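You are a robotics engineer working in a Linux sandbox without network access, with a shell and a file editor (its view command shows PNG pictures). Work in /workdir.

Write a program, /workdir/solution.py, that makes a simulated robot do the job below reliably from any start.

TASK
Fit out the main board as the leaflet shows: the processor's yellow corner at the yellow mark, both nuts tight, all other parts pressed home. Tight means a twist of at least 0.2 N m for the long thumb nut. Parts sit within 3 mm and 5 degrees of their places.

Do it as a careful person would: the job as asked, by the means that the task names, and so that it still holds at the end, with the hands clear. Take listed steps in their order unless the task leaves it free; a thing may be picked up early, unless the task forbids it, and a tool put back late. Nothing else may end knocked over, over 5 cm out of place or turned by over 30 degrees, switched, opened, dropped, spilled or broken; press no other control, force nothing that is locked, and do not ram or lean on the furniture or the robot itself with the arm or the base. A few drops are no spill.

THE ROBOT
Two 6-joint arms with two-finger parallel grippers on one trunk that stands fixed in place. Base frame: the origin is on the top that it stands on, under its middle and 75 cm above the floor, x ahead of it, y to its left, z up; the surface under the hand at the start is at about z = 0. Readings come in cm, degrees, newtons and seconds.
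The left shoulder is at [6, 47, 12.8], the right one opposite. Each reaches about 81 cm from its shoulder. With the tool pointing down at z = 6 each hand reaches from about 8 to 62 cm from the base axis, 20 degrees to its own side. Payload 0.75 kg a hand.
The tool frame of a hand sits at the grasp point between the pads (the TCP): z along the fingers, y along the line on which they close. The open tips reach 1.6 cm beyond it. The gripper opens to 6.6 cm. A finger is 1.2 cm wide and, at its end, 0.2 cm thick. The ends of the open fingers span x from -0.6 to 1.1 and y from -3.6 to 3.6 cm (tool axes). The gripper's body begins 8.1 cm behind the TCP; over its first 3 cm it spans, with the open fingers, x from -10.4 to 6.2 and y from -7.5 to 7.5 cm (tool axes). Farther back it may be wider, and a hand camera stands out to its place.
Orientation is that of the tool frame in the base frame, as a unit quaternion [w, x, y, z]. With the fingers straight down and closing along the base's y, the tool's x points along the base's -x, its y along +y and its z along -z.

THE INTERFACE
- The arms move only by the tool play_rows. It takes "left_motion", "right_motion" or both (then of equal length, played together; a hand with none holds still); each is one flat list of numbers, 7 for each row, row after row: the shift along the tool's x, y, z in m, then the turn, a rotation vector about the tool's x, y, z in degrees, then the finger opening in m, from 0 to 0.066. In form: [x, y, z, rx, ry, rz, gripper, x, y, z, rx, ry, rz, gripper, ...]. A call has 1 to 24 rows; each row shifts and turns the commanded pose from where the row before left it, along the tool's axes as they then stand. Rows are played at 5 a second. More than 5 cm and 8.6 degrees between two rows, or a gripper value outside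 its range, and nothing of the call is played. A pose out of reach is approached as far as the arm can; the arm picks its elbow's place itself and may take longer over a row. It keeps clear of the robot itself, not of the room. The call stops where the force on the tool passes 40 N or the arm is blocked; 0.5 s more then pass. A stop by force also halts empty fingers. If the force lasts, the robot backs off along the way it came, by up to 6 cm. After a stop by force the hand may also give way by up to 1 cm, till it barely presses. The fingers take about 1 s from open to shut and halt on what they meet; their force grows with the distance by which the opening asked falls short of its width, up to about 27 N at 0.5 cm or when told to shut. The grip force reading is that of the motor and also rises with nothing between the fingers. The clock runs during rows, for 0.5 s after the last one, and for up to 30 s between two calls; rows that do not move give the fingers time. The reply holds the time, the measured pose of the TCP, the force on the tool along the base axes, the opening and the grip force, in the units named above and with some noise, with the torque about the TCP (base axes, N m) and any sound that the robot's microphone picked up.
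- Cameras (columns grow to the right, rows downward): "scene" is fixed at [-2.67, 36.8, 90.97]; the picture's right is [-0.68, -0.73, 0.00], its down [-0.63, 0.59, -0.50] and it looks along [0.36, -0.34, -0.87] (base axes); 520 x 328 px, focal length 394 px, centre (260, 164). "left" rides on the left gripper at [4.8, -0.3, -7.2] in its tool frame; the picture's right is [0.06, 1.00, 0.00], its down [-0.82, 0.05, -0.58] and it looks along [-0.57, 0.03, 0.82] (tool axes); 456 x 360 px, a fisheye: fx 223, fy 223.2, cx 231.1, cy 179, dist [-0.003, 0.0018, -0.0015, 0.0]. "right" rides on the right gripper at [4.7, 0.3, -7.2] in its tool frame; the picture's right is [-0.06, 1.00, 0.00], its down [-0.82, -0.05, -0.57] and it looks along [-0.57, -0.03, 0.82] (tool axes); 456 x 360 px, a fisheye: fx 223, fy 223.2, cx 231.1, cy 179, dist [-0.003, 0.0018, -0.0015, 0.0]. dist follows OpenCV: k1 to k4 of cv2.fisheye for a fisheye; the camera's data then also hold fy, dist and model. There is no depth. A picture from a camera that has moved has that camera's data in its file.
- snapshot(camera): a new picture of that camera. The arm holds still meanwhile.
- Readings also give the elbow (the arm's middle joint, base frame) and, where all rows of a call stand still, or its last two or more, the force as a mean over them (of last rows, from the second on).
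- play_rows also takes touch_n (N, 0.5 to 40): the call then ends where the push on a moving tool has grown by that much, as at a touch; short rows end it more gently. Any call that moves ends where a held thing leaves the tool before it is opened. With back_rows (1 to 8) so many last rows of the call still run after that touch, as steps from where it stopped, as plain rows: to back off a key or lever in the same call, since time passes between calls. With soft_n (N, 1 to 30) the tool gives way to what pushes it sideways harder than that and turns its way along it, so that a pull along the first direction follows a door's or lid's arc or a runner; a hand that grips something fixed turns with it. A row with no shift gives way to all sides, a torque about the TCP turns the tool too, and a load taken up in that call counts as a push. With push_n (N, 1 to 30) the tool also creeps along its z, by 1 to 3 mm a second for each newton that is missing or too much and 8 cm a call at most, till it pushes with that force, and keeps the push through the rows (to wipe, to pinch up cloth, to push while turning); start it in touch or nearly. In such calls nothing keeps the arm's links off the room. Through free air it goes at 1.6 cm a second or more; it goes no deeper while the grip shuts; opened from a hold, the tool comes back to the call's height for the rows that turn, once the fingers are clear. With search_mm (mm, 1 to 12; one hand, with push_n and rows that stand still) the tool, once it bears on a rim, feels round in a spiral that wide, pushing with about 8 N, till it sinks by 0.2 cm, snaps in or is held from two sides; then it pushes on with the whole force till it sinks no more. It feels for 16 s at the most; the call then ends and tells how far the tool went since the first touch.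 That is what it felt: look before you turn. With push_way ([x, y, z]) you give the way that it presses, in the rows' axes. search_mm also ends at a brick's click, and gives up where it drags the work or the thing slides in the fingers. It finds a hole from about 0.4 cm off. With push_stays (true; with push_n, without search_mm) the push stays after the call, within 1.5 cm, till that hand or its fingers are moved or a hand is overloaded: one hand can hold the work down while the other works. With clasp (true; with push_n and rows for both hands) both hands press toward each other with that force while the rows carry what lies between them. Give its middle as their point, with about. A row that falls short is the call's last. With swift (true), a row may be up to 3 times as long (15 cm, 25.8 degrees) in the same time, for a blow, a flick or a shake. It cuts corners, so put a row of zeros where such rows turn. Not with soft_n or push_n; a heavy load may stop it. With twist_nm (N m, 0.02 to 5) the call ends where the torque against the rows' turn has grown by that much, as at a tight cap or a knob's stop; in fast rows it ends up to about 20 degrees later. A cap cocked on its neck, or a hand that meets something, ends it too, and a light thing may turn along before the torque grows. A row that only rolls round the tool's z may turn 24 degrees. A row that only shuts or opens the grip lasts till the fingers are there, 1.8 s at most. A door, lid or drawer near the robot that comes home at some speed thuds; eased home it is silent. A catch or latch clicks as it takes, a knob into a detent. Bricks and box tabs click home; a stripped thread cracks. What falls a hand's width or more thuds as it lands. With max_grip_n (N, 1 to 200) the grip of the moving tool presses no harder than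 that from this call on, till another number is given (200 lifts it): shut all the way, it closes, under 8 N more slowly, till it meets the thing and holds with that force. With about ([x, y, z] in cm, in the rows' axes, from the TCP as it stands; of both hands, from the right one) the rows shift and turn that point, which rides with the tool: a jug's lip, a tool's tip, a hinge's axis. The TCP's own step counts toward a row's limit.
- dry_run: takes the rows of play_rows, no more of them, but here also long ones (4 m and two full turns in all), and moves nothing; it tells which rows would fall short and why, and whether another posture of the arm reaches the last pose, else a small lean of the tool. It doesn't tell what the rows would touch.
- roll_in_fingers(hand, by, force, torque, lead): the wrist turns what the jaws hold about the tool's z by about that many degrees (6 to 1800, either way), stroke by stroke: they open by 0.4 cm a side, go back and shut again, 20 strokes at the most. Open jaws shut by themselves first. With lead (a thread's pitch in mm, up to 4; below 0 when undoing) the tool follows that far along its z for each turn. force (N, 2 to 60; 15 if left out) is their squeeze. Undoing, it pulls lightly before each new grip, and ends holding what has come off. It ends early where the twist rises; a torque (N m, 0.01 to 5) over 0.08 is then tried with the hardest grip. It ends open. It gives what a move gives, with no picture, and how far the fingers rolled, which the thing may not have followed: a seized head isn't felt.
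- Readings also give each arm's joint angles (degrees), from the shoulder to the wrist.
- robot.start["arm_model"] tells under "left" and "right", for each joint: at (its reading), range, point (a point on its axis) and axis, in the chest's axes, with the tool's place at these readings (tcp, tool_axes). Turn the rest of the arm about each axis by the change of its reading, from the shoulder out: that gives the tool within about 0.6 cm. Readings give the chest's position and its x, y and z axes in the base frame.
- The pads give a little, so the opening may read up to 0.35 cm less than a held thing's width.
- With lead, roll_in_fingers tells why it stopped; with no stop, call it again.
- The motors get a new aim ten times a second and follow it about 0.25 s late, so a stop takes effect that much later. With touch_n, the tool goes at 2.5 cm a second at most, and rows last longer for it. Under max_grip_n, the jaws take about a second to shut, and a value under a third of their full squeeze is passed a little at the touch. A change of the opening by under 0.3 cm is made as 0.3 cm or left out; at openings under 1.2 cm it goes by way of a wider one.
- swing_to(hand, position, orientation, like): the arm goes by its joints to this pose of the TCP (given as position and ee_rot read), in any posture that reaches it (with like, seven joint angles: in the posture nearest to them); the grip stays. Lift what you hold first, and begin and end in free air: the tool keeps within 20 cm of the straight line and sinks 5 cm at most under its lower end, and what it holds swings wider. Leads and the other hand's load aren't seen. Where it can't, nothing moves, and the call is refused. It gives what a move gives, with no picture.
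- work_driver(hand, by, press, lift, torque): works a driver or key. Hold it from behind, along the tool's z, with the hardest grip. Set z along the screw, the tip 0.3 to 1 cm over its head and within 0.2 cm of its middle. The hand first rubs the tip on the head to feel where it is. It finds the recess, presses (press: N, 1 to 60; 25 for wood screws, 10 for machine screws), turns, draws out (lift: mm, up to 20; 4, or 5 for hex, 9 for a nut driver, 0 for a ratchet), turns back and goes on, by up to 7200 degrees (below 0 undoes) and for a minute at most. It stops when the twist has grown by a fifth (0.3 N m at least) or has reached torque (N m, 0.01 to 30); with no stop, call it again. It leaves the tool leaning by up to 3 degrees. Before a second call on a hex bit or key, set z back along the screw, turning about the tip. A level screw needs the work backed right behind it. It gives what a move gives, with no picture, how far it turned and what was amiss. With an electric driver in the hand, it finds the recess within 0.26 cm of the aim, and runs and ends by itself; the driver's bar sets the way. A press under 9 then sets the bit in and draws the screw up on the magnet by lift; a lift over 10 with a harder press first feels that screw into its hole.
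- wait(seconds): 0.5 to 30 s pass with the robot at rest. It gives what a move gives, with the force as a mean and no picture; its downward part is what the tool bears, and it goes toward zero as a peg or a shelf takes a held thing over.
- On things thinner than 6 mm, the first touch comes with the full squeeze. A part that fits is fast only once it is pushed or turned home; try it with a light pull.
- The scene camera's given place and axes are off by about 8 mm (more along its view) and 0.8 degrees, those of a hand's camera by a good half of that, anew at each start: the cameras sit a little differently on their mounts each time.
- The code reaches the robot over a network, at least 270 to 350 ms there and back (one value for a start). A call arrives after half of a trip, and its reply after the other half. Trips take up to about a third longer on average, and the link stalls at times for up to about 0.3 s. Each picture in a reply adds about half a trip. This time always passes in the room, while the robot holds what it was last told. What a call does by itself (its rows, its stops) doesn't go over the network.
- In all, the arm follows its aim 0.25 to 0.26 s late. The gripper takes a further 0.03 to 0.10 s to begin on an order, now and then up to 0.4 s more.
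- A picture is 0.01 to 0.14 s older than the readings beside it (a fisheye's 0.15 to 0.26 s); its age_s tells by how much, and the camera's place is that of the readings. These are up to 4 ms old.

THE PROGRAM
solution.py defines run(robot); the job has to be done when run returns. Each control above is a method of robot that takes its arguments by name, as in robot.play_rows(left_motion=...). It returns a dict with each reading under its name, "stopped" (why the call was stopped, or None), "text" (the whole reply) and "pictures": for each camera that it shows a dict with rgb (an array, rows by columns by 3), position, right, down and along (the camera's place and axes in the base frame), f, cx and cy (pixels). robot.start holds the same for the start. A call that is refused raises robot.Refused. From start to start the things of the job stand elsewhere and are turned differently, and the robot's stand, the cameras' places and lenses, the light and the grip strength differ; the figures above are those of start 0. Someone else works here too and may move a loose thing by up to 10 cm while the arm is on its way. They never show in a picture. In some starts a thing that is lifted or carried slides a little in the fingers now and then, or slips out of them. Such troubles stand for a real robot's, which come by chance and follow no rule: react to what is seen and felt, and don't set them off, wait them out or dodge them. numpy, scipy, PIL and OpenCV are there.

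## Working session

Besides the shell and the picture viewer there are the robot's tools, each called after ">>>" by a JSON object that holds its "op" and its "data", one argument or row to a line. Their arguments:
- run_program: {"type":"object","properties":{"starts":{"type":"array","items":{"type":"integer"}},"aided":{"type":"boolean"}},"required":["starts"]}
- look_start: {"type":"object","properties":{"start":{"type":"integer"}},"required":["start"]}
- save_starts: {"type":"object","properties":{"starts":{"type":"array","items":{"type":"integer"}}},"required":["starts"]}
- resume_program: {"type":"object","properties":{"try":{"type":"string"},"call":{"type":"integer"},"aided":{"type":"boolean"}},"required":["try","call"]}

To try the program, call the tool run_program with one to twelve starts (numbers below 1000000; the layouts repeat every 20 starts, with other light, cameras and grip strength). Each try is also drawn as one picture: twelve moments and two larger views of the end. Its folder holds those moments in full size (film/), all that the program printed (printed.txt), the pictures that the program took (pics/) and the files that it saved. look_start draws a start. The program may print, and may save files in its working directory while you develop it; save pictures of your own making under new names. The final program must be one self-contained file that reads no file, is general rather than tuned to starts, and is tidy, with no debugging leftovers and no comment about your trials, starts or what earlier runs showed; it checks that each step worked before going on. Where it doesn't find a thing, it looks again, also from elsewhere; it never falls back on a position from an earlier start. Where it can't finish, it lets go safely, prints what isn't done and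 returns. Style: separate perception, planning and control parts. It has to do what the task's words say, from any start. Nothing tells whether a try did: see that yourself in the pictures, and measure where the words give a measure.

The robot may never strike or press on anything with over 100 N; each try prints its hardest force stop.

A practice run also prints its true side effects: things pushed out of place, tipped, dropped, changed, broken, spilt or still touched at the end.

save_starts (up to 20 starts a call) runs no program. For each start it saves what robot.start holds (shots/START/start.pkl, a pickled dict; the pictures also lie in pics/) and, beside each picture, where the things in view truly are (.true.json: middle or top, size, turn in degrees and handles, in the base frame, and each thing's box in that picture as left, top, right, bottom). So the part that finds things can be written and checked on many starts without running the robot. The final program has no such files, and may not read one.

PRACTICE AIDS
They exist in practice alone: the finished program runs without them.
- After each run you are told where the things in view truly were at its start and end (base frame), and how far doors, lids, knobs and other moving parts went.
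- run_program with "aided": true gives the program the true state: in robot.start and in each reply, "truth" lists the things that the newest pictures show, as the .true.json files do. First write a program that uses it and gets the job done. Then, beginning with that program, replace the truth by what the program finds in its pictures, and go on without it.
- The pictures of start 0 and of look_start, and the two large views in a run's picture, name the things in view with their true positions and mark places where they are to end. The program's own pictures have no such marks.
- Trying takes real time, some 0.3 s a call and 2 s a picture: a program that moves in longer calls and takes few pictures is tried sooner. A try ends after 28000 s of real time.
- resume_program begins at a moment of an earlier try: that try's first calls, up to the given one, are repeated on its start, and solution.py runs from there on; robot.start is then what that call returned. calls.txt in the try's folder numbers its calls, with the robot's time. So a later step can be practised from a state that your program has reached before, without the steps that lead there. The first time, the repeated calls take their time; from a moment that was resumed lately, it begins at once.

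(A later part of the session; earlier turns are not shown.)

>>> {"op": "run_program", "data": {
  "starts": [200,204,206,209,210,212,213,214,216,217,218,219]
}}

```text
start 200: the program ran to its end; ended at 1813 s after 719 calls; force stops 0; side effects: none; picture: runs/034_start200/film.png
truly, at the start (base frame, cm): processor middle [33.6, -16.5, 1.9], turned -90.0 degrees; heat sink middle [47.8, -22.0, 2.3], turned -90.0 degrees; processor fan middle [44.4, -33.2, 1.6], turned 83.0 degrees; long thumb nut middle [42.2, -12.9, 1.8], turned 117.0 degrees; blue memory module middle [28.0, -22.0, 2.6], turned -90.0 degrees; long thumb nut middle [40.0, -19.7, 2.7], turned -90.0 degrees; blue memory module middle [23.4, -22.0, 2.6], turned -90.0 degrees; green network card middle [49.5, 32.8, 2.4], turned -168.0 degrees; red sound card middle [40.7, 27.3, 1.5], turned 84.0 degrees; chipset cooler middle [54.4, 10.9, 1.1], turned 148.0 degrees; black beeper middle [34.7, 19.7, 1.5], turned 50.0 degrees; orange firmware module middle [34.6, 32.6, 1.5], turned -106.0 degrees; purple security module middle [47.8, 26.5, 1.5], turned -114.0 degrees; teal flash module middle [53.7, 20.1, 0.8], turned 39.0 degrees; yellow loopback plug middle [15.2, 14.1, 0.6], turned -133.0 degrees; yellow loopback plug middle [22.1, 5.0, 1.4], turned 77.0 degrees
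truly, at the end (base frame, cm): heat sink middle [39.6, -1.6, 5.4], turned -90.0 degrees; processor fan middle [39.6, -1.6, 7.3], turned -90.0 degrees; long thumb nut middle [39.7, 3.5, 6.3], turned -27.0 degrees; blue memory module middle [32.8, -1.5, 4.8], turned -90.0 degrees; long thumb nut middle [39.7, -6.5, 6.3], turned 125.0 degrees; blue memory module middle [30.0, -1.5, 4.9], turned -90.0 degrees; green network card middle [33.9, 13.0, 5.9], turned -90.0 degrees; red sound card middle [33.9, 10.0, 5.9], turned -90.0 degrees; chipset cooler middle [37.9, 7.0, 4.2], turned 89.0 degrees; orange firmware module middle [44.0, 13.4, 4.3], turned 90.0 degrees; purple security module middle [44.1, 10.2, 4.3], turned 90.0 degrees; teal flash module middle [44.0, 7.0, 4.3], turned 90.0 degrees; yellow loopback plug middle [45.6, -1.4, 4.7], turned 89.0 degrees; yellow loopback plug middle [45.6, 2.2, 4.7], turned 90.0 degrees; white loopback plug middle [45.6, -5.1, 4.7], turned 90.0 degrees; white antistatic t-shirt middle [34.8, -47.1, 4.3], its own corners (two of the hem, then the upper outer ends) [[22.3, -47.7, 0.9], [36.8, -45.4, 0.2], [25.1, -57.6, 0.3], [26.6, -40.8, 0.1]], the middle of its top edge [47.5, -49.9, 1.3], 13% lying open
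white plug: the fingers did not meet the part as they should
first yellow plug: the part did not go into its socket
second yellow plug: the part is not where it should be
second yellow plug: the part is not where it should be
All parts are in their seats.

start 204: the program ran to its end; ended at 2161 s after 822 calls; force stops 0; side effects: none; picture: runs/034_start204/film.png
truly, at the start (base frame, cm): processor middle [33.6, -21.5, 1.9], turned -90.0 degrees; heat sink middle [48.0, -33.5, 2.3], turned 73.0 degrees; processor fan middle [37.2, -30.7, 1.6], turned -113.0 degrees; long thumb nut middle [42.2, -18.9, 1.8], turned 65.0 degrees; blue memory module middle [28.0, -27.0, 2.6], turned -90.0 degrees; long thumb nut middle [40.0, -24.7, 2.7], turned -90.0 degrees; blue memory module middle [23.4, -27.0, 2.6], turned -90.0 degrees; green network card middle [52.1, 26.6, 1.5], turned -4.0 degrees; red sound card middle [39.2, 22.0, 1.5], turned 104.0 degrees; chipset cooler middle [43.5, 14.0, 1.9], turned -172.0 degrees; black beeper middle [54.5, 14.2, 0.7], turned -84.0 degrees; orange firmware module middle [44.7, 29.2, 1.5], turned 132.0 degrees; purple security module middle [32.0, 21.8, 1.5], turned -13.0 degrees; teal flash module middle [28.8, 17.3, 1.5], turned 18.0 degrees; yellow loopback plug middle [29.6, 29.1, 1.4], turned -112.0 degrees; yellow loopback plug middle [23.3, 17.1, 1.4], turned -135.0 degrees
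truly, at the end (base frame, cm): heat sink middle [39.7, -6.6, 5.4], turned 91.0 degrees; processor fan middle [39.7, -6.6, 7.3], turned 90.0 degrees; long thumb nut middle [39.7, -11.5, 6.3], turned 174.0 degrees; blue memory module middle [32.8, -6.5, 4.8], turned -90.0 degrees; long thumb nut middle [39.7, -1.5, 6.3], turned 148.0 degrees; blue memory module middle [30.0, -6.5, 4.8], turned -90.0 degrees; green network card middle [33.9, 7.9, 6.0], turned -90.0 degrees; red sound card middle [33.9, 4.9, 5.9], turned -90.0 degrees; chipset cooler middle [37.9, 2.0, 4.2], turned 90.0 degrees; black beeper middle [31.5, 2.7, 4.2], turned 91.0 degrees; orange firmware module middle [44.0, 8.4, 4.3], turned 90.0 degrees; purple security module middle [44.0, 5.2, 4.3], turned 90.0 degrees; teal flash module middle [44.0, 2.0, 4.3], turned 90.0 degrees; yellow loopback plug middle [45.6, -2.8, 4.7], turned 90.0 degrees; yellow loopback plug middle [45.6, -6.5, 4.7], turned 90.0 degrees; white loopback plug middle [45.6, -10.3, 4.7], turned -90.0 degrees
beeper: the part did not go into its socket
beeper: the part did not go into its socket
beeper: the part did not go into its socket
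green card: the fingers did not meet the part as they should
All parts are in their seats.

start 206: the program ran to its end; ended at 1962 s after 744 calls; force stops 0; side effects: none; picture: runs/034_start206/film.png
truly, at the start (base frame, cm): processor middle [33.6, -16.5, 1.9], turned -90.0 degrees; heat sink middle [49.8, -26.8, 2.3], turned 113.0 degrees; processor fan middle [38.6, -31.8, 1.6], turned 155.0 degrees; long thumb nut middle [41.6, -14.1, 1.8], turned -126.0 degrees; blue memory module middle [28.0, -22.0, 2.6], turned -90.0 degrees; long thumb nut middle [40.0, -19.7, 2.7], turned -90.0 degrees; blue memory module middle [23.4, -22.0, 2.6], turned -90.0 degrees; green network card middle [44.5, 36.0, 3.7], turned -90.0 degrees; red sound card middle [45.0, 28.7, 1.5], turned -20.0 degrees; chipset cooler middle [54.1, 25.7, 1.2], turned -73.0 degrees; black beeper middle [29.1, 20.2, 1.5], turned -111.0 degrees; orange firmware module middle [38.0, 27.6, 1.5], turned 146.0 degrees; purple security module middle [53.4, 35.5, 0.9], turned -31.0 degrees; teal flash module middle [37.2, 20.0, 1.5], turned 99.0 degrees; yellow loopback plug middle [26.4, 38.6, 1.4], turned 18.0 degrees; yellow loopback plug middle [15.6, 8.5, 0.6], turned 75.0 degrees
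truly, at the end (base frame, cm): heat sink middle [39.8, -1.5, 5.4], turned 90.0 degrees; processor fan middle [39.8, -1.5, 7.3], turned 0.0 degrees; long thumb nut middle [39.7, -6.5, 6.3], turned 168.0 degrees; blue memory module middle [32.8, -1.5, 4.8], turned -90.0 degrees; long thumb nut middle [39.7, 3.5, 6.3], turned 23.0 degrees; blue memory module middle [30.0, -1.5, 4.8], turned -90.0 degrees; green network card middle [34.0, 12.9, 6.0], turned -90.0 degrees; red sound card middle [34.0, 9.9, 5.9], turned -90.0 degrees; chipset cooler middle [37.9, 7.0, 4.2], turned -180.0 degrees; black beeper middle [31.5, 7.7, 4.2], turned 89.0 degrees; orange firmware module middle [44.1, 13.4, 4.3], turned 90.0 degrees; purple security module middle [44.1, 10.2, 4.3], turned 90.0 degrees; teal flash module middle [44.1, 7.0, 4.3], turned 90.0 degrees; yellow loopback plug middle [45.6, -1.5, 4.7], turned 90.0 degrees; yellow loopback plug middle [45.6, 2.2, 4.7], turned 90.0 degrees; white loopback plug middle [45.6, -5.2, 4.7], turned -90.0 degrees
beeper: the part did not go into its socket
first nut: the part did not go into its socket
red card: there is no way to its seat
green card: the part did not go into its socket
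All parts are in their seats.

start 209: the program ran to its end; ended at 1860 s after 740 calls; force stops 0; side effects: none; picture: runs/034_start209/film.png
truly, at the start (base frame, cm): processor middle [33.6, -16.5, 1.9], turned -90.0 degrees; heat sink middle [47.8, -22.0, 2.3], turned -90.0 degrees; processor fan middle [33.0, -27.6, 1.6], turned -19.0 degrees; long thumb nut middle [40.0, -14.5, 2.7], turned -90.0 degrees; blue memory module middle [28.0, -22.0, 2.6], turned -90.0 degrees; long thumb nut middle [40.0, -19.7, 2.7], turned -90.0 degrees; blue memory module middle [23.4, -22.0, 2.6], turned -90.0 degrees; green network card middle [51.3, 35.7, 1.5], turned 149.0 degrees; red sound card middle [44.5, 30.5, 3.7], turned -90.0 degrees; chipset cooler middle [43.8, 20.0, 2.0], turned 37.0 degrees; black beeper middle [50.9, 12.9, 1.5], turned -112.0 degrees; orange firmware module middle [35.8, 33.3, 1.5], turned -176.0 degrees; purple security module middle [42.9, 26.5, 1.5], turned -68.0 degrees; teal flash module middle [52.6, 24.8, 1.3], turned 12.0 degrees; yellow loopback plug middle [20.5, 24.5, 1.4], turned -38.0 degrees; yellow loopback plug middle [23.3, 10.5, 1.4], turned 86.0 degrees
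truly, at the end (base frame, cm): heat sink middle [39.7, -1.6, 5.4], turned -90.0 degrees; processor fan middle [39.7, -1.6, 7.3], turned -90.0 degrees; long thumb nut middle [39.7, -6.5, 6.3], turned 123.0 degrees; blue memory module middle [32.8, -1.5, 4.8], turned -90.0 degrees; long thumb nut middle [39.7, 3.5, 6.3], turned -116.0 degrees; blue memory module middle [30.0, -1.5, 4.8], turned -90.0 degrees; green network card middle [34.0, 13.0, 6.0], turned -90.0 degrees; red sound card middle [33.9, 10.0, 6.0], turned -90.0 degrees; chipset cooler middle [37.9, 7.0, 4.2], turned 0.0 degrees; black beeper middle [31.5, 7.7, 4.2], turned -3.0 degrees; orange firmware module middle [44.1, 13.4, 4.3], turned 90.0 degrees; teal flash module middle [44.1, 7.0, 4.3], turned 90.0 degrees; yellow loopback plug middle [45.6, -1.5, 4.7], turned 90.0 degrees; yellow loopback plug middle [45.6, 2.2, 4.7], turned 89.0 degrees; white loopback plug middle [45.6, -5.2, 4.7], turned 90.0 degrees; white antistatic t-shirt middle [34.8, -47.1, 4.3], its own corners (two of the hem, then the upper outer ends) [[22.3, -47.7, 0.9], [36.8, -45.4, 0.2], [25.1, -57.6, 0.3], [26.6, -40.8, 0.1]], the middle of its top edge [47.5, -49.9, 1.3], 13% lying open
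beeper: the part did not go into its socket
orange module: the part did not go into its socket
All parts are in their seats.

start 210: the program ran to its end; ended at 12987 s after 4375 calls; force stops 0; side effects: none; picture: runs/034_start210/film.png
truly, at the start (base frame, cm): processor middle [33.6, -16.5, 1.9], turned -90.0 degrees; heat sink middle [47.8, -22.0, 2.3], turned -90.0 degrees; processor fan middle [33.9, -27.2, 1.6], turned -123.0 degrees; long thumb nut middle [40.0, -14.5, 2.7], turned -90.0 degrees; blue memory module middle [28.0, -22.0, 2.6], turned -90.0 degrees; long thumb nut middle [38.8, -19.8, 1.8], turned 71.0 degrees; blue memory module middle [23.4, -22.0, 2.6], turned -90.0 degrees; green network card middle [53.0, 35.0, 1.3], turned 25.0 degrees; red sound card middle [34.4, 27.5, 1.6], turned 124.0 degrees; chipset cooler middle [54.3, 15.2, 1.2], turned 83.0 degrees; black beeper middle [44.4, 24.4, 1.5], turned -29.0 degrees; orange firmware module middle [43.9, 32.2, 1.7], turned 90.0 degrees; purple security module middle [53.4, 27.6, 0.8], turned 11.0 degrees; teal flash module middle [29.8, 19.4, 1.5], turned -132.0 degrees; yellow loopback plug middle [19.2, 13.3, 1.1], turned -40.0 degrees; yellow loopback plug middle [21.9, 16.8, 1.4], turned -136.0 degrees
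truly, at the end (base frame, cm): processor middle [16.2, -14.8, 0.3], turned 95.0 degrees; heat sink middle [47.8, -22.0, 2.3], turned -90.0 degrees; processor fan middle [33.9, -27.2, 1.6], turned -123.0 degrees; long thumb nut middle [40.0, -14.5, 2.7], turned -90.0 degrees; blue memory module middle [28.0, -22.0, 2.6], turned -90.0 degrees; long thumb nut middle [38.8, -19.8, 1.8], turned 71.0 degrees; blue memory module middle [23.4, -22.0, 2.6], turned -90.0 degrees; green network card middle [53.2, 35.1, 1.3], turned 26.0 degrees; red sound card middle [34.4, 27.5, 1.6], turned 124.0 degrees; chipset cooler middle [54.3, 15.2, 1.2], turned 83.0 degrees; black beeper middle [44.4, 24.4, 1.5], turned -29.0 degrees; orange firmware module middle [43.9, 32.4, 1.7], turned 90.0 degrees; purple security module middle [53.5, 27.6, 0.8], turned 8.0 degrees; teal flash module middle [29.8, 19.4, 1.5], turned -132.0 degrees; yellow loopback plug middle [18.9, 13.5, 1.0], turned -35.0 degrees; yellow loopback plug middle [21.9, 16.8, 1.4], turned -136.0 degrees
processor: the arm was stopped on its way
processor: the part does not get nearer to its seat
processor: the part does not get nearer to its seat
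processor: the part does not get nearer to its seat
processor: the part does not get nearer to its seat
processor: the part does not get nearer to its seat
processor: the part does not get nearer to its seat
processor: the part does not get nearer to its seat
processor: the part does not get nearer to its seat
processor: the part does not get nearer to its seat
processor: the part does not get nearer to its seat
processor: the part does not get nearer to its seat
processor: the part does not get nearer to its seat
processor: the part does not get nearer to its seat
processor: the part does not get nearer to its seat
processor: the part does not get nearer to its seat
processor: the part does not get nearer to its seat
processor: the part does not get nearer to its seat
processor: the part does not get nearer to its seat
processor: the part does not get nearer to its seat
Not done: processor, beeper, chipset cooler, teal module, purple module, orange module, white plug, first yellow plug, second yellow plug, heat sink, first nut, second nut, fan, first memory module, second memory module, red card, green card

start 212: the program ran to its end; ended at 2053 s after 821 calls; force stops 0; side effects: none; picture: runs/034_start212/film.png
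truly, at the start (base frame, cm): processor middle [33.6, -26.5, 1.9], turned -90.0 degrees; heat sink middle [51.4, -37.9, 2.3], turned -125.0 degrees; processor fan middle [38.8, -40.6, 1.6], turned 5.0 degrees; long thumb nut middle [42.0, -24.9, 1.8], turned -93.0 degrees; blue memory module middle [28.0, -32.0, 2.6], turned -90.0 degrees; long thumb nut middle [40.0, -29.7, 2.7], turned -90.0 degrees; blue memory module middle [23.4, -32.0, 2.6], turned -90.0 degrees; green network card middle [39.3, 30.2, 0.8], turned -151.0 degrees; red sound card middle [50.7, 18.6, 1.5], turned -49.0 degrees; chipset cooler middle [53.3, 11.4, 1.1], turned -50.0 degrees; black beeper middle [34.4, 10.4, 1.5], turned -65.0 degrees; orange firmware module middle [39.6, 23.1, 1.5], turned -160.0 degrees; purple security module middle [51.9, 25.1, 1.5], turned 16.0 degrees; teal flash module middle [39.9, 9.0, 1.5], turned -103.0 degrees; yellow loopback plug middle [12.9, 27.0, 0.6], turned -35.0 degrees; yellow loopback plug middle [18.0, 19.8, 0.6], turned -24.0 degrees
truly, at the end (base frame, cm): heat sink middle [39.7, -11.6, 5.4], turned -90.0 degrees; processor fan middle [39.7, -11.6, 7.3], turned -90.0 degrees; long thumb nut middle [39.7, -16.6, 6.3], turned 51.0 degrees; blue memory module middle [32.8, -11.6, 4.8], turned -90.0 degrees; long thumb nut middle [39.7, -6.6, 6.3], turned 59.0 degrees; blue memory module middle [30.0, -11.5, 4.8], turned -90.0 degrees; green network card middle [34.0, 2.9, 5.9], turned -90.0 degrees; red sound card middle [33.9, -0.1, 5.9], turned -90.0 degrees; chipset cooler middle [37.9, -3.1, 4.2], turned -91.0 degrees; black beeper middle [31.5, -2.4, 4.2], turned 3.0 degrees; orange firmware module middle [44.1, 3.3, 4.3], turned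 90.0 degrees; purple security module middle [44.1, 0.1, 4.3], turned 89.0 degrees; teal flash module middle [44.0, -3.1, 4.3], turned 89.0 degrees; yellow loopback plug middle [45.6, -7.9, 4.7], turned 90.0 degrees; yellow loopback plug middle [45.6, -11.6, 4.7], turned -90.0 degrees; white loopback plug middle [45.6, -15.3, 4.7], turned 90.0 degrees
beeper: the part is not where it should be
beeper: the fingers did not meet the part as they should
beeper: the hand was stopped
second nut: the part is not where it should be
second nut: the part is not where it should be
second memory module: the part is not where it should be
All parts are in their seats.

start 213: the program ran to its end; ended at 2181 s after 851 calls; force stops 0; side effects: none; picture: runs/034_start213/film.png
truly, at the start (base frame, cm): processor middle [33.6, -16.5, 1.9], turned -90.0 degrees; heat sink middle [45.4, -28.4, 2.3], turned 30.0 degrees; processor fan middle [34.0, -26.6, 1.6], turned -99.0 degrees; long thumb nut middle [40.0, -14.5, 2.7], turned -90.0 degrees; blue memory module middle [28.0, -22.0, 2.6], turned -90.0 degrees; long thumb nut middle [40.0, -19.7, 2.7], turned -90.0 degrees; blue memory module middle [23.4, -22.0, 2.6], turned -90.0 degrees; green network card middle [44.5, 36.0, 3.7], turned -90.0 degrees; red sound card middle [37.5, 33.1, 1.5], turned 152.0 degrees; chipset cooler middle [30.5, 23.1, 1.9], turned -91.0 degrees; black beeper middle [54.3, -3.3, 0.7], turned 10.0 degrees; orange firmware module middle [31.9, 32.5, 1.5], turned 13.0 degrees; purple security module middle [53.2, 26.6, 0.8], turned 0.0 degrees; teal flash module middle [37.8, 25.6, 1.5], turned 3.0 degrees; yellow loopback plug middle [19.6, 21.6, 1.3], turned -111.0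 degrees; yellow loopback plug middle [20.5, 1.1, 1.4], turned -164.0 degrees
truly, at the end (base frame, cm): heat sink middle [39.7, -1.4, 5.4], turned -90.0 degrees; processor fan middle [39.7, -1.4, 7.3], turned 180.0 degrees; long thumb nut middle [39.7, 3.5, 6.3], turned -140.0 degrees; blue memory module middle [32.8, -1.5, 4.8], turned -90.0 degrees; long thumb nut middle [39.7, -6.5, 6.3], turned 124.0 degrees; blue memory module middle [30.0, -1.5, 4.8], turned -90.0 degrees; green network card middle [34.0, 13.0, 5.9], turned -90.0 degrees; red sound card middle [34.0, 10.0, 5.9], turned -90.0 degrees; chipset cooler middle [37.9, 7.0, 4.2], turned 0.0 degrees; black beeper middle [31.5, 7.7, 4.2], turned -90.0 degrees; orange firmware module middle [44.1, 13.4, 4.3], turned 90.0 degrees; purple security module middle [44.1, 10.2, 4.3], turned 90.0 degrees; teal flash module middle [44.1, 7.0, 4.3], turned 90.0 degrees; yellow loopback plug middle [45.6, -1.5, 4.7], turned 90.0 degrees; yellow loopback plug middle [45.6, 2.2, 4.7], turned 90.0 degrees; white loopback plug middle [45.6, -5.2, 4.7], turned 90.0 degrees
first memory module: the part did not go into its socket
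first memory module: the part did not go into its socket
All parts are in their seats.

start 214: the program ran to its end; ended at 1587 s after 634 calls; force stops 0; side effects: none; picture: runs/034_start214/film.png
truly, at the start (base frame, cm): processor middle [33.6, -26.5, 1.9], turned -90.0 degrees; heat sink middle [53.6, -37.2, 2.1], turned -113.0 degrees; processor fan middle [37.8, -41.1, 1.6], turned -120.0 degrees; long thumb nut middle [38.8, -25.4, 1.8], turned 115.0 degrees; blue memory module middle [28.0, -32.0, 2.6], turned -90.0 degrees; long thumb nut middle [43.1, -27.9, 1.8], turned 96.0 degrees; blue memory module middle [23.4, -32.0, 2.6], turned -90.0 degrees; green network card middle [44.5, 26.0, 3.7], turned -90.0 degrees; red sound card middle [44.5, 20.5, 3.7], turned -90.0 degrees; chipset cooler middle [41.5, 9.2, 1.9], turned 72.0 degrees; black beeper middle [55.9, 11.7, 0.7], turned 27.0 degrees; orange firmware module middle [37.4, 23.3, 1.5], turned -137.0 degrees; purple security module middle [51.5, 20.9, 1.5], turned 15.0 degrees; teal flash module middle [51.2, 8.7, 1.5], turned -27.0 degrees; yellow loopback plug middle [11.7, -7.9, 0.6], turned 84.0 degrees; yellow loopback plug middle [22.0, 4.1, 1.4], turned -155.0 degrees
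truly, at the end (base frame, cm): heat sink middle [39.6, -11.5, 5.4], turned 90.0 degrees; processor fan middle [39.6, -11.5, 7.3], turned 90.0 degrees; long thumb nut middle [39.6, -16.6, 6.3], turned 92.0 degrees; blue memory module middle [32.7, -11.5, 4.8], turned -90.0 degrees; long thumb nut middle [39.6, -6.6, 6.3], turned 54.0 degrees; blue memory module middle [29.9, -11.5, 4.8], turned -90.0 degrees; green network card middle [33.9, 2.9, 6.0], turned -90.0 degrees; red sound card middle [33.9, -0.1, 5.9], turned -90.0 degrees; chipset cooler middle [37.8, -3.0, 4.2], turned 90.0 degrees; black beeper middle [31.4, -2.3, 4.2], turned 93.0 degrees; orange firmware module middle [44.0, 3.3, 4.3], turned 90.0 degrees; purple security module middle [44.0, 0.1, 4.3], turned 90.0 degrees; teal flash module middle [44.0, -3.1, 4.3], turned 90.0 degrees; yellow loopback plug middle [45.5, -11.6, 4.7], turned 91.0 degrees; yellow loopback plug middle [45.5, -7.9, 4.7], turned 90.0 degrees; white loopback plug middle [45.5, -15.3, 4.8], turned -90.0 degrees
second nut: the part is not where it should be
All parts are in their seats.

start 216: the program ran to its end; ended at 1639 s after 626 calls; force stops 0; side effects: none; picture: runs/034_start216/film.png
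truly, at the start (base frame, cm): processor middle [33.6, -16.5, 1.9], turned -90.0 degrees; heat sink middle [52.3, -30.5, 2.3], turned 20.0 degrees; processor fan middle [37.4, -25.7, 1.6], turned 89.0 degrees; long thumb nut middle [44.8, -15.2, 1.8], turned -127.0 degrees; blue memory module middle [28.0, -22.0, 2.6], turned -90.0 degrees; long thumb nut middle [40.3, -18.4, 1.8], turned 160.0 degrees; blue memory module middle [23.4, -22.0, 2.6], turned -90.0 degrees; green network card middle [47.6, 33.4, 2.7], turned 98.0 degrees; red sound card middle [51.4, 27.3, 1.7], turned 15.0 degrees; chipset cooler middle [55.0, 4.9, 1.1], turned -131.0 degrees; black beeper middle [53.5, 20.2, 0.7], turned 96.0 degrees; orange firmware module middle [41.5, 27.5, 1.5], turned -113.0 degrees; purple security module middle [34.0, 38.0, 1.5], turned 110.0 degrees; teal flash module middle [53.6, -3.7, 1.2], turned -22.0 degrees; yellow loopback plug middle [20.1, 23.2, 1.4], turned 74.0 degrees; yellow loopback plug middle [20.9, 9.4, 1.4], turned -117.0 degrees
truly, at the end (base frame, cm): heat sink middle [39.7, -1.4, 5.4], turned 90.0 degrees; processor fan middle [39.7, -1.5, 7.4], turned 0.0 degrees; long thumb nut middle [39.7, 3.5, 6.3], turned -22.0 degrees; blue memory module middle [28.0, -22.0, 2.6], turned -90.0 degrees; long thumb nut middle [39.7, -6.5, 6.3], turned 169.0 degrees; blue memory module middle [23.4, -22.0, 2.6], turned -90.0 degrees; green network card middle [47.6, 33.4, 2.7], turned 98.0 degrees; red sound card middle [51.6, 27.4, 1.6], turned 15.0 degrees; chipset cooler middle [37.9, 7.0, 4.2], turned -180.0 degrees; black beeper middle [31.5, 7.7, 4.2], turned 88.0 degrees; orange firmware module middle [44.1, 13.4, 4.3], turned 89.0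 degrees; purple security module middle [44.1, 10.2, 4.3], turned 90.0 degrees; teal flash module middle [44.1, 7.0, 4.3], turned 90.0 degrees; yellow loopback plug middle [45.6, -1.5, 4.7], turned 90.0 degrees; yellow loopback plug middle [45.6, 2.2, 4.7], turned 90.0 degrees; white loopback plug middle [45.6, -5.2, 4.7], turned 91.0 degrees
white plug: the part is not where it should be
fan: the part did not go into its socket
fan: the part is not where it should be
fan: cannot reshape array of size 31500 into shape (225,)
fan: cannot reshape array of size 31500 into shape (225,)
fan: cannot reshape array of size 31500 into shape (225,)
fan: cannot reshape array of size 31500 into shape (225,)
fan: cannot reshape array of size 31500 into shape (225,)
fan: cannot reshape array of size 31500 into shape (225,)
fan: cannot reshape array of size 31500 into shape (225,)
fan: cannot reshape array of size 31500 into shape (225,)
fan: cannot reshape array of size 31500 into shape (225,)
fan: cannot reshape array of size 31500 into shape (225,)
fan: cannot reshape array of size 31500 into shape (225,)
fan: cannot reshape array of size 31500 into shape (225,)
fan: cannot reshape array of size 31500 into shape (225,)
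fan: cannot reshape array of size 31500 into shape (225,)
fan: cannot reshape array of size 31500 into shape (225,)
fan: cannot reshape array of size 31500 into shape (225,)
fan: cannot reshape array of size 31500 into shape (225,)
fan: cannot reshape array of size 31500 into shape (225,)
Not done: fan, first memory module, second memory module, red card, green card

start 217: the program ran to its end; ended at 1778 s after 721 calls; force stops 0; side effects: none; picture: runs/034_start217/film.png
truly, at the start (base frame, cm): processor middle [33.6, -26.5, 1.9], turned -90.0 degrees; heat sink middle [47.9, -39.6, 2.3], turned -173.0 degrees; processor fan middle [33.9, -38.8, 1.6], turned -45.0 degrees; long thumb nut middle [40.0, -24.5, 2.7], turned -90.0 degrees; blue memory module middle [28.0, -32.0, 2.6], turned -90.0 degrees; long thumb nut middle [40.0, -29.7, 2.7], turned -90.0 degrees; blue memory module middle [23.4, -32.0, 2.6], turned -90.0 degrees; green network card middle [50.1, 28.7, 1.7], turned -96.0 degrees; red sound card middle [44.5, 20.5, 3.7], turned -90.0 degrees; chipset cooler middle [54.0, 14.8, 1.1], turned -29.0 degrees; black beeper middle [50.2, -10.1, 1.5], turned -118.0 degrees; orange firmware module middle [30.8, 18.9, 1.5], turned 5.0 degrees; purple security module middle [45.5, 17.3, 1.5], turned 101.0 degrees; teal flash module middle [30.3, 14.1, 1.5], turned -159.0 degrees; yellow loopback plug middle [19.4, 23.8, 1.2], turned -74.0 degrees; yellow loopback plug middle [22.2, -3.5, 1.4], turned 99.0 degrees
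truly, at the end (base frame, cm): heat sink middle [39.7, -11.5, 5.4], turned -90.0 degrees; processor fan middle [39.7, -11.5, 7.3], turned 180.0 degrees; long thumb nut middle [39.6, -6.6, 6.3], turned 78.0 degrees; blue memory module middle [32.7, -11.5, 4.8], turned -90.0 degrees; long thumb nut middle [39.6, -16.6, 6.3], turned 55.0 degrees; blue memory module middle [29.9, -11.5, 4.8], turned -90.0 degrees; green network card middle [33.9, 2.9, 5.9], turned -90.0 degrees; red sound card middle [33.9, -0.1, 5.9], turned -90.0 degrees; chipset cooler middle [37.9, -3.1, 4.2], turned -90.0 degrees; black beeper middle [31.5, -2.4, 4.2], turned -93.0 degrees; orange firmware module middle [44.0, 3.3, 4.3], turned 90.0 degrees; purple security module middle [44.0, 0.1, 4.3], turned 89.0 degrees; teal flash module middle [44.0, -3.1, 4.3], turned 90.0 degrees; yellow loopback plug middle [45.5, -7.9, 4.7], turned 90.0 degrees; yellow loopback plug middle [45.5, -11.6, 4.7], turned 90.0 degrees; white loopback plug middle [45.5, -15.3, 4.8], turned -90.0 degrees
beeper: the part did not go into its socket
first yellow plug: the part is not where it should be
All parts are in their seats.

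start 218: the program ran to its end; ended at 1986 s after 804 calls; force stops 1, the hardest at 40 N; side effects: none; picture: runs/034_start218/film.png
truly, at the start (base frame, cm): processor middle [33.6, -6.5, 1.9], turned -90.0 degrees; heat sink middle [50.2, -13.5, 2.3], turned -81.0 degrees; processor fan middle [34.4, -19.6, 1.6], turned -145.0 degrees; long thumb nut middle [40.0, -4.5, 2.7], turned -90.0 degrees; blue memory module middle [28.0, -12.0, 2.6], turned -90.0 degrees; long thumb nut middle [40.0, -9.7, 2.7], turned -90.0 degrees; blue memory module middle [23.4, -12.0, 2.6], turned -90.0 degrees; green network card middle [44.5, 46.0, 3.7], turned -90.0 degrees; red sound card middle [54.2, 44.4, 1.3], turned 0.0 degrees; chipset cooler middle [46.0, 29.7, 1.9], turned 86.0 degrees; black beeper middle [50.1, 32.2, 1.5], turned -117.0 degrees; orange firmware module middle [31.0, 42.7, 1.5], turned -25.0 degrees; purple security module middle [35.7, 47.1, 1.5], turned -66.0 degrees; teal flash module middle [52.8, 3.8, 1.2], turned -18.0 degrees; yellow loopback plug middle [25.0, 30.3, 1.4], turned 2.0 degrees; yellow loopback plug middle [13.6, 6.9, 0.6], turned -12.0 degrees
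truly, at the end (base frame, cm): heat sink middle [39.6, 8.4, 5.4], turned -90.0 degrees; processor fan middle [39.6, 8.4, 7.3], turned 90.0 degrees; long thumb nut middle [39.6, 13.4, 6.3], turned -126.0 degrees; blue memory module middle [32.7, 8.4, 4.9], turned -90.0 degrees; long thumb nut middle [39.5, 3.4, 6.3], turned -21.0 degrees; blue memory module middle [29.9, 8.4, 4.8], turned -90.0 degrees; green network card middle [33.9, 22.9, 5.9], turned -90.0 degrees; red sound card middle [33.9, 19.9, 5.9], turned -90.0 degrees; chipset cooler middle [37.8, 16.9, 4.2], turned 90.0 degrees; black beeper middle [31.4, 17.7, 4.2], turned 2.0 degrees; orange firmware module middle [44.0, 23.3, 4.3], turned 90.0 degrees; purple security module middle [44.0, 20.1, 4.3], turned 90.0 degrees; white loopback plug middle [45.4, 4.7, 4.7], turned 89.0 degrees; white antistatic t-shirt middle [34.8, -37.1, 4.3], its own corners (two of the hem, then the upper outer ends) [[22.3, -37.7, 0.9], [36.8, -35.4, 0.2], [25.1, -47.6, 0.3], [26.6, -30.8, 0.1]], the middle of its top edge [47.5, -39.9, 1.3], 13% lying open; bare main board middle [37.4, 12.9, 3.2], turned -90.0 degrees; main board kitting board middle [36.0, 13.0, 1.5], turned -90.0 degrees
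first yellow plug: the part is not where it should be
second yellow plug: the part is not where it should be
first nut: the part is not where it should be
fan: the part did not go into its socket
fan: the hand was stopped
fan: the part did not go into its socket
green card: the part did not go into its socket
All parts are in their seats.

start 219: the program ran to its end; ended at 2067 s after 836 calls; force stops 0; side effects: none; picture: runs/034_start219/film.png
truly, at the start (base frame, cm): processor middle [33.6, -26.5, 1.9], turned -90.0 degrees; heat sink middle [52.5, -36.4, 2.2], turned 135.0 degrees; processor fan middle [37.4, -40.1, 1.6], turned 167.0 degrees; long thumb nut middle [40.9, -25.7, 1.8], turned -119.0 degrees; blue memory module middle [28.0, -32.0, 2.6], turned -90.0 degrees; long thumb nut middle [40.0, -29.7, 2.7], turned -90.0 degrees; blue memory module middle [23.4, -32.0, 2.6], turned -90.0 degrees; green network card middle [51.2, 24.7, 1.5], turned -34.0 degrees; red sound card middle [39.5, 18.0, 1.5], turned 70.0 degrees; chipset cooler middle [54.2, 7.4, 1.2], turned 9.0 degrees; black beeper middle [50.3, -0.8, 1.5], turned -37.0 degrees; orange firmware module middle [53.9, 18.1, 0.7], turned -156.0 degrees; purple security module middle [31.1, 23.6, 1.5], turned -31.0 degrees; teal flash module middle [31.7, 10.3, 1.5], turned -172.0 degrees; yellow loopback plug middle [25.1, 0.2, 1.4], turned -114.0 degrees; yellow loopback plug middle [15.1, -6.3, 0.6], turned -78.0 degrees
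truly, at the end (base frame, cm): heat sink middle [39.6, -11.6, 5.4], turned 89.0 degrees; processor fan middle [39.6, -11.6, 7.3], turned 89.0 degrees; long thumb nut middle [39.6, -16.6, 6.3], turned 26.0 degrees; blue memory module middle [32.7, -11.6, 4.8], turned -90.0 degrees; long thumb nut middle [39.6, -6.6, 6.3], turned 57.0 degrees; blue memory module middle [29.9, -11.5, 4.8], turned -90.0 degrees; green network card middle [33.9, 2.9, 6.0], turned -90.0 degrees; red sound card middle [33.9, -0.1, 5.9], turned -90.0 degrees; chipset cooler middle [37.8, -3.1, 4.2], turned -180.0 degrees; black beeper middle [31.4, -2.4, 4.2], turned -3.0 degrees; orange firmware module middle [44.0, 3.3, 4.3], turned 90.0 degrees; purple security module middle [44.0, 0.1, 4.3], turned 90.0 degrees; teal flash module middle [44.0, -3.1, 4.3], turned 90.0 degrees; yellow loopback plug middle [45.5, -7.9, 4.7], turned 90.0 degrees; yellow loopback plug middle [45.5, -11.6, 4.7], turned -91.0 degrees; white loopback plug middle [45.5, -15.3, 4.7], turned 89.0 degrees
beeper: the part did not go into its socket
chipset cooler: the part did not go into its socket
heat sink: the fingers did not meet the part as they should
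first memory module: the part did not go into its socket
All parts are in their seats.
```

```bash
cd /workdir; grep -n "reshape" src/*.py | cut -c1-190; sed -n 1,140p runs/034_start210/calls.txt | cut -c1-110 | awk 'NR>38' | head -70
```

```text
src/a_geometry.py:152:        self.flanks = rows[:, 4:].reshape(-1, 2, 3)
src/d_camera.py:95:    depth, own = hits.depth.reshape(2, n), hits.body.reshape(2, n) == 0
src/e_calibration.py:26:        own = x[6:].reshape(2, -1)[SIDES.index(side)]
src/e_calibration.py:111:    floor = np.dstack(np.meshgrid(ticks, ticks, [BOARD_TOP], indexing="ij")).reshape(-1, 3)
src/e_calibration.py:112:    look = np.log(cast([(KIT, np.eye(4))] + GROUND, eye, unit(floor - eye)).colour[:, 0] + 20).reshape(91, 91)
src/e_calibration.py:113:    near = ((np.abs(floor[:, 0]) < 12) & (np.abs(floor[:, 1]) < 15)).reshape(91, 91)
src/e_calibration.py:130:    shifts = np.dstack(np.meshgrid(*[np.arange(-12, 13) * stride] * 2)).reshape(-1, 2)
src/e_calibration.py:204:        hits = cast([(Solid(finger_pieces(opening), 100), np.eye(4))], mount[:3, 3], coarse.reshape(-1, 3) @ mount[:3, :3].T)
src/e_calibration.py:205:        fingers = cv2.resize((hits.body == 0).reshape(coarse.shape[:2]).astype(np.uint8), (lens.width, lens.height))
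src/g_finding.py:37:            rays = unit(square(middle, facing(way), self.radius, 56).reshape(-1, 3) - eye)
src/g_finding.py:52:    return (np.array(kind.rests)[:, None] @ kind.symmetries()).reshape(-1, 4, 4)[:, :3, :3]
src/g_finding.py:61:    hits = cast(bodies, eye, unit(points - eye).reshape(-1, 3))
src/g_finding.py:62:    behind = np.pad(hits.colour.reshape(n, m, 3).astype(np.float32), ((1, 1), (1, 1), (0, 0)), "edge")
src/g_finding.py:66:    seen = view.shows(pixels) & (hits.depth.reshape(n, m) > np.linalg.norm(points - eye, axis=-1) - slack)
src/g_finding.py:95:            gap = solid.clearance(apply(inv(M), self.points.reshape(-1, 3))).reshape(layer.shape)
src/g_finding.py:196:        pixels, self.rays = view.project(points), unit(points - self.eye).reshape(-1, 3)
src/g_finding.py:199:        self.seen = view.sample(pixels, soft).reshape(-1, 3)[self.free] @ self.TONES.T
src/g_finding.py:203:        layers = layers.reshape(self.count, self.count, -1).astype(np.float32)
src/g_finding.py:204:        return cv2.GaussianBlur(layers, (0, 0), cm / self.step).reshape(len(self.rays), -1)
src/g_finding.py:210:        tone, ramps = colour @ self.TONES.T, np.indices((self.count,) * 2).reshape(2, -1) / self.count - 0.5
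src/g_finding.py:220:        layers = self.soften(np.stack([tone * (0.7 + 0.3 * normal[:, 2:3])] + ways, 2), self.blur).reshape(len(own), 3, -1)[self.free]
src/g_finding.py:230:            weighted = (ways / (1 + errors / 4)[:, None, None]).reshape(-1, len(extents))
src/g_finding.py:231:            light = np.linalg.solve(weighted.T @ ways.reshape(weighted.shape) + np.diag(stiffness), weighted.T @ rest.ravel())
src/h_tracking.py:15:    pixels, rays = view.project(points), unit(points - eye).reshape(-1, 3)
src/h_tracking.py:17:    looks = np.reshape([np.c_[hit.body == 0, hit.normal] for hit in hits], (-1, count, count, 4))
src/h_tracking.py:22:    behind = np.dstack([around / around[..., 3:], shaded(cast(bodies, eye, rays))[:, 0].reshape(count, count) / 200])
src/k_grasps.py:30:        return Grasps((symmetries[:, None] @ self.poses).reshape(-1, 4, 4), np.tile(self.widths, count), np.tile(self.costs, count))
src/k_grasps.py:34:    flat = points.reshape(-1, 3)
src/k_grasps.py:35:    return np.concatenate([solid.clearance(flat[k:k + 20000]) for k in range(0, len(flat), 20000)]).reshape(points.shape[:-1])
src/l_plan.py:84:        return costs.reshape(len(sites), len(self.symmetries), len(grasps))
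src/p_arm.py:46:        aims = np.clip(np.reshape(aims, (-1, 6)), self.chain.low + 0.005, self.chain.high - 0.005)
39 71.5 s play_rows
40 71.8 s snapshot
41 76.0 s play_rows
42 76.3 s snapshot
43 108.7 s play_rows
44 109.0 s snapshot
45 111.5 s play_rows
46 113.1 s play_rows
47 114.3 s play_rows
48 115.9 s play_rows
49 118.1 s play_rows
50 118.4 s snapshot
51 121.1 s play_rows
52 122.2 s swing_to
53 124.3 s play_rows
54 124.6 s snapshot
55 128.4 s play_rows
56 128.7 s snapshot
57 135.4 s play_rows
58 135.7 s snapshot
59 140.9 s play_rows
60 141.2 s snapshot
61 149.2 s play_rows
62 149.5 s snapshot
63 154.0 s play_rows
64 154.3 s snapshot
65 165.6 s play_rows
66 167.2 s play_rows
67 168.6 s play_rows
68 173.3 s play_rows
69 175.3 s play_rows
70 176.8 s play_rows
71 177.1 s snapshot
72 182.0 s play_rows
73 182.3 s snapshot
74 189.7 s play_rows
75 190.0 s snapshot
76 196.1 s play_rows
77 197.7 s play_rows
78 198.0 s snapshot
79 211.0 s play_rows
80 213.6 s play_rows
81 215.0 s play_rows
82 216.4 s play_rows
83 219.4 s play_rows
84 221.4 s play_rows
85 223.0 s play_rows
86 223.3 s snapshot
87 229.3 s play_rows
88 230.5 s play_rows
89 230.8 s snapshot
90 236.9 s play_rows
91 237.2 s snapshot
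92 243.3 s play_rows
93 243.6 s snapshot
94 256.8 s play_rows
95 258.5 s play_rows
96 259.9 s play_rows
97 262.7 s play_rows
98 264.7 s play_rows
99 266.5 s play_rows
100 266.8 s snapshot
101 272.0 s play_rows
102 272.4 s snapshot
103 280.0 s play_rows
104 280.3 s snapshot
105 286.2 s play_rows
106 286.5 s snapshot
107 299.6 s play_rows
108 301.2 s play_rows
```

View /workdir/runs/034_start210/film.png

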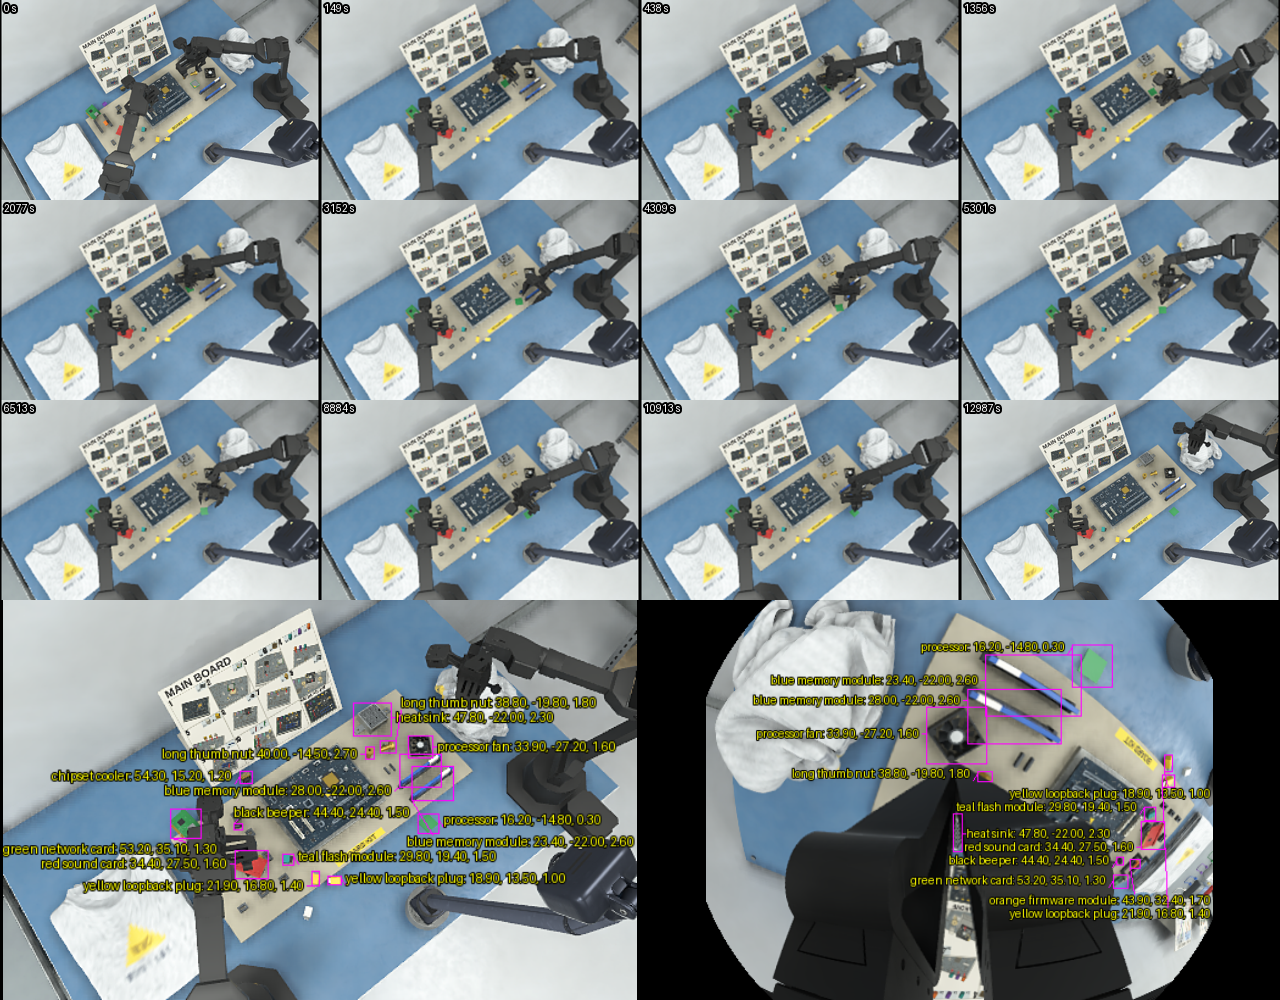

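```bash
cd /workdir; ls; wc -l src/*; cat src/t_job*
```

```text
build.py
dev
pics
runs
shots
solution.py
src
start0
v
   196 src/a_geometry.py
   217 src/b_models.py
    93 src/c_kinematics.py
   174 src/d_camera.py
   272 src/e_calibration.py
   136 src/f_scene.py
   385 src/g_finding.py
   140 src/h_tracking.py
   113 src/j_room.py
   122 src/k_grasps.py
   229 src/l_plan.py
   117 src/p_arm.py
   198 src/q_worker.py
   168 src/r_skills.py
   215 src/s_fitting.py
   116 src/t_job.py
  2891 total
# ======================================================================================
# The job
# ======================================================================================


def is_near(part, seat, aside, above):
    """Whether a part stands the right way round and no farther than that from its seat."""
    offset = part.middle() - apply(seat, part.kind.middle())
    return np.linalg.norm(offset[:2]) < aside and offset[2] < above and \
        any(angle(inv(seat @ S) @ part.pose) < 12 for S in part.kind.symmetries())


def is_in_socket(part, seat):
    """Whether a part stands in its socket. One that stands upright at a slot can be nowhere else."""
    doubt = 0.25 * bool(part.kind.crossing)
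    return is_near(part, seat, 0.3 + doubt, part.kind.entry + doubt)


def is_home(part, seat):
    if part.kind in (PROCESSOR, SINK):
        return is_near(part, seat, 0.2, 0.2)
    return part.fast and is_near(part, seat, 0.45, 0.4)


class Job(Fitter):
    """Works through the leaflet."""

    SETBACKS = 20

    def explore(self):
        self.find_kit()
        views = self.survey()
        self.scene.map_ground(views, self.eyes.calibration.base())
        find_several(self.scene, self.scene.parts, views, self.rng)
        for part in self.scene.parts:
            if part.pose is None:
                with contextlib.suppress(Trouble):
                    self.locate(part)

    def bring_home(self, part, seat, setbacks):
        planner, pressed = None, False
        for _ in range(16):
            hold = self.hold
            if hold and hold.doubtful:
                self.inspect()
            if not hold:
                self.locate(part)
                if is_home(part, seat):
                    return
                square_up(self.scene, part)
            planner = planner or Planner(self.eyes, self.scene, part, seat, self.rng, setbacks)
            if hold:
                move = planner.onward(hold.side, hold.grasp, hold.misses)
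            elif is_in_socket(part, seat) and (part.kind is NUT or (part.kind.forces and not pressed)):
                move, pressed = planner.fasten(), True
            else:
                move = planner.fetch(part.pose)
            if move is None:
                if hold:
                    self.let_go()
                part.sure = False
                raise Trouble("there is no way to its seat")
            if move.action == "pick":
                self.pick(part, move)
            elif move.action == "shove":
                self.shove(part, move)
            elif move.action == "stage":
                self.stage(move.site)
            elif move.action == "hand over":
                self.hand_over(move)
            elif move.action == "seat":
                self.put_in(move.site)
                pressed = False
            else:
                self.fasten(part, move)
        raise Trouble("the part does not get nearer to its seat")

    def persist(self, name, action):
        """Tries an action, which is told the number of setbacks so far, till it works; tells whether it did."""
        for setbacks in range(self.SETBACKS):
            try:
                if setbacks:
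                    self.recover()
                action(setbacks)
                return True
            except (Trouble, ValueError, self.robot.Refused) as trouble:
                print(f"{name}: {trouble}")
        return False

    def install(self, name, kind, seat):
        """Does one step; tells whether it is done."""
        seat = shift(seat)
        part = min((p for p in self.scene.parts if p.kind is kind and p.step is None), key=lambda p: (p.pose is None, not p.sure))
        if self.persist(name, lambda setbacks: self.bring_home(part, seat, setbacks)):
            part.pose, part.step = seat, name
        return part.step is not None

    def stand_clear(self):
        if self.hold:
            self.let_go()
        for side in SIDES:
            self.park(side)

    def work(self):
        """Does the steps in their order, as far as they can be done; gives the names of those that are left."""
        left = list(STEPS)
        if self.persist("looking round", lambda _: self.explore()):
            while left and self.install(*left[0]):
                left.pop(0)
        self.persist("standing clear", lambda _: self.stand_clear())
        return [name for name, _, _ in left]


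def run(robot):
    left = Job(robot).work()
    print("Not done: " + ", ".join(left) if left else "All parts are in their seats.")
```

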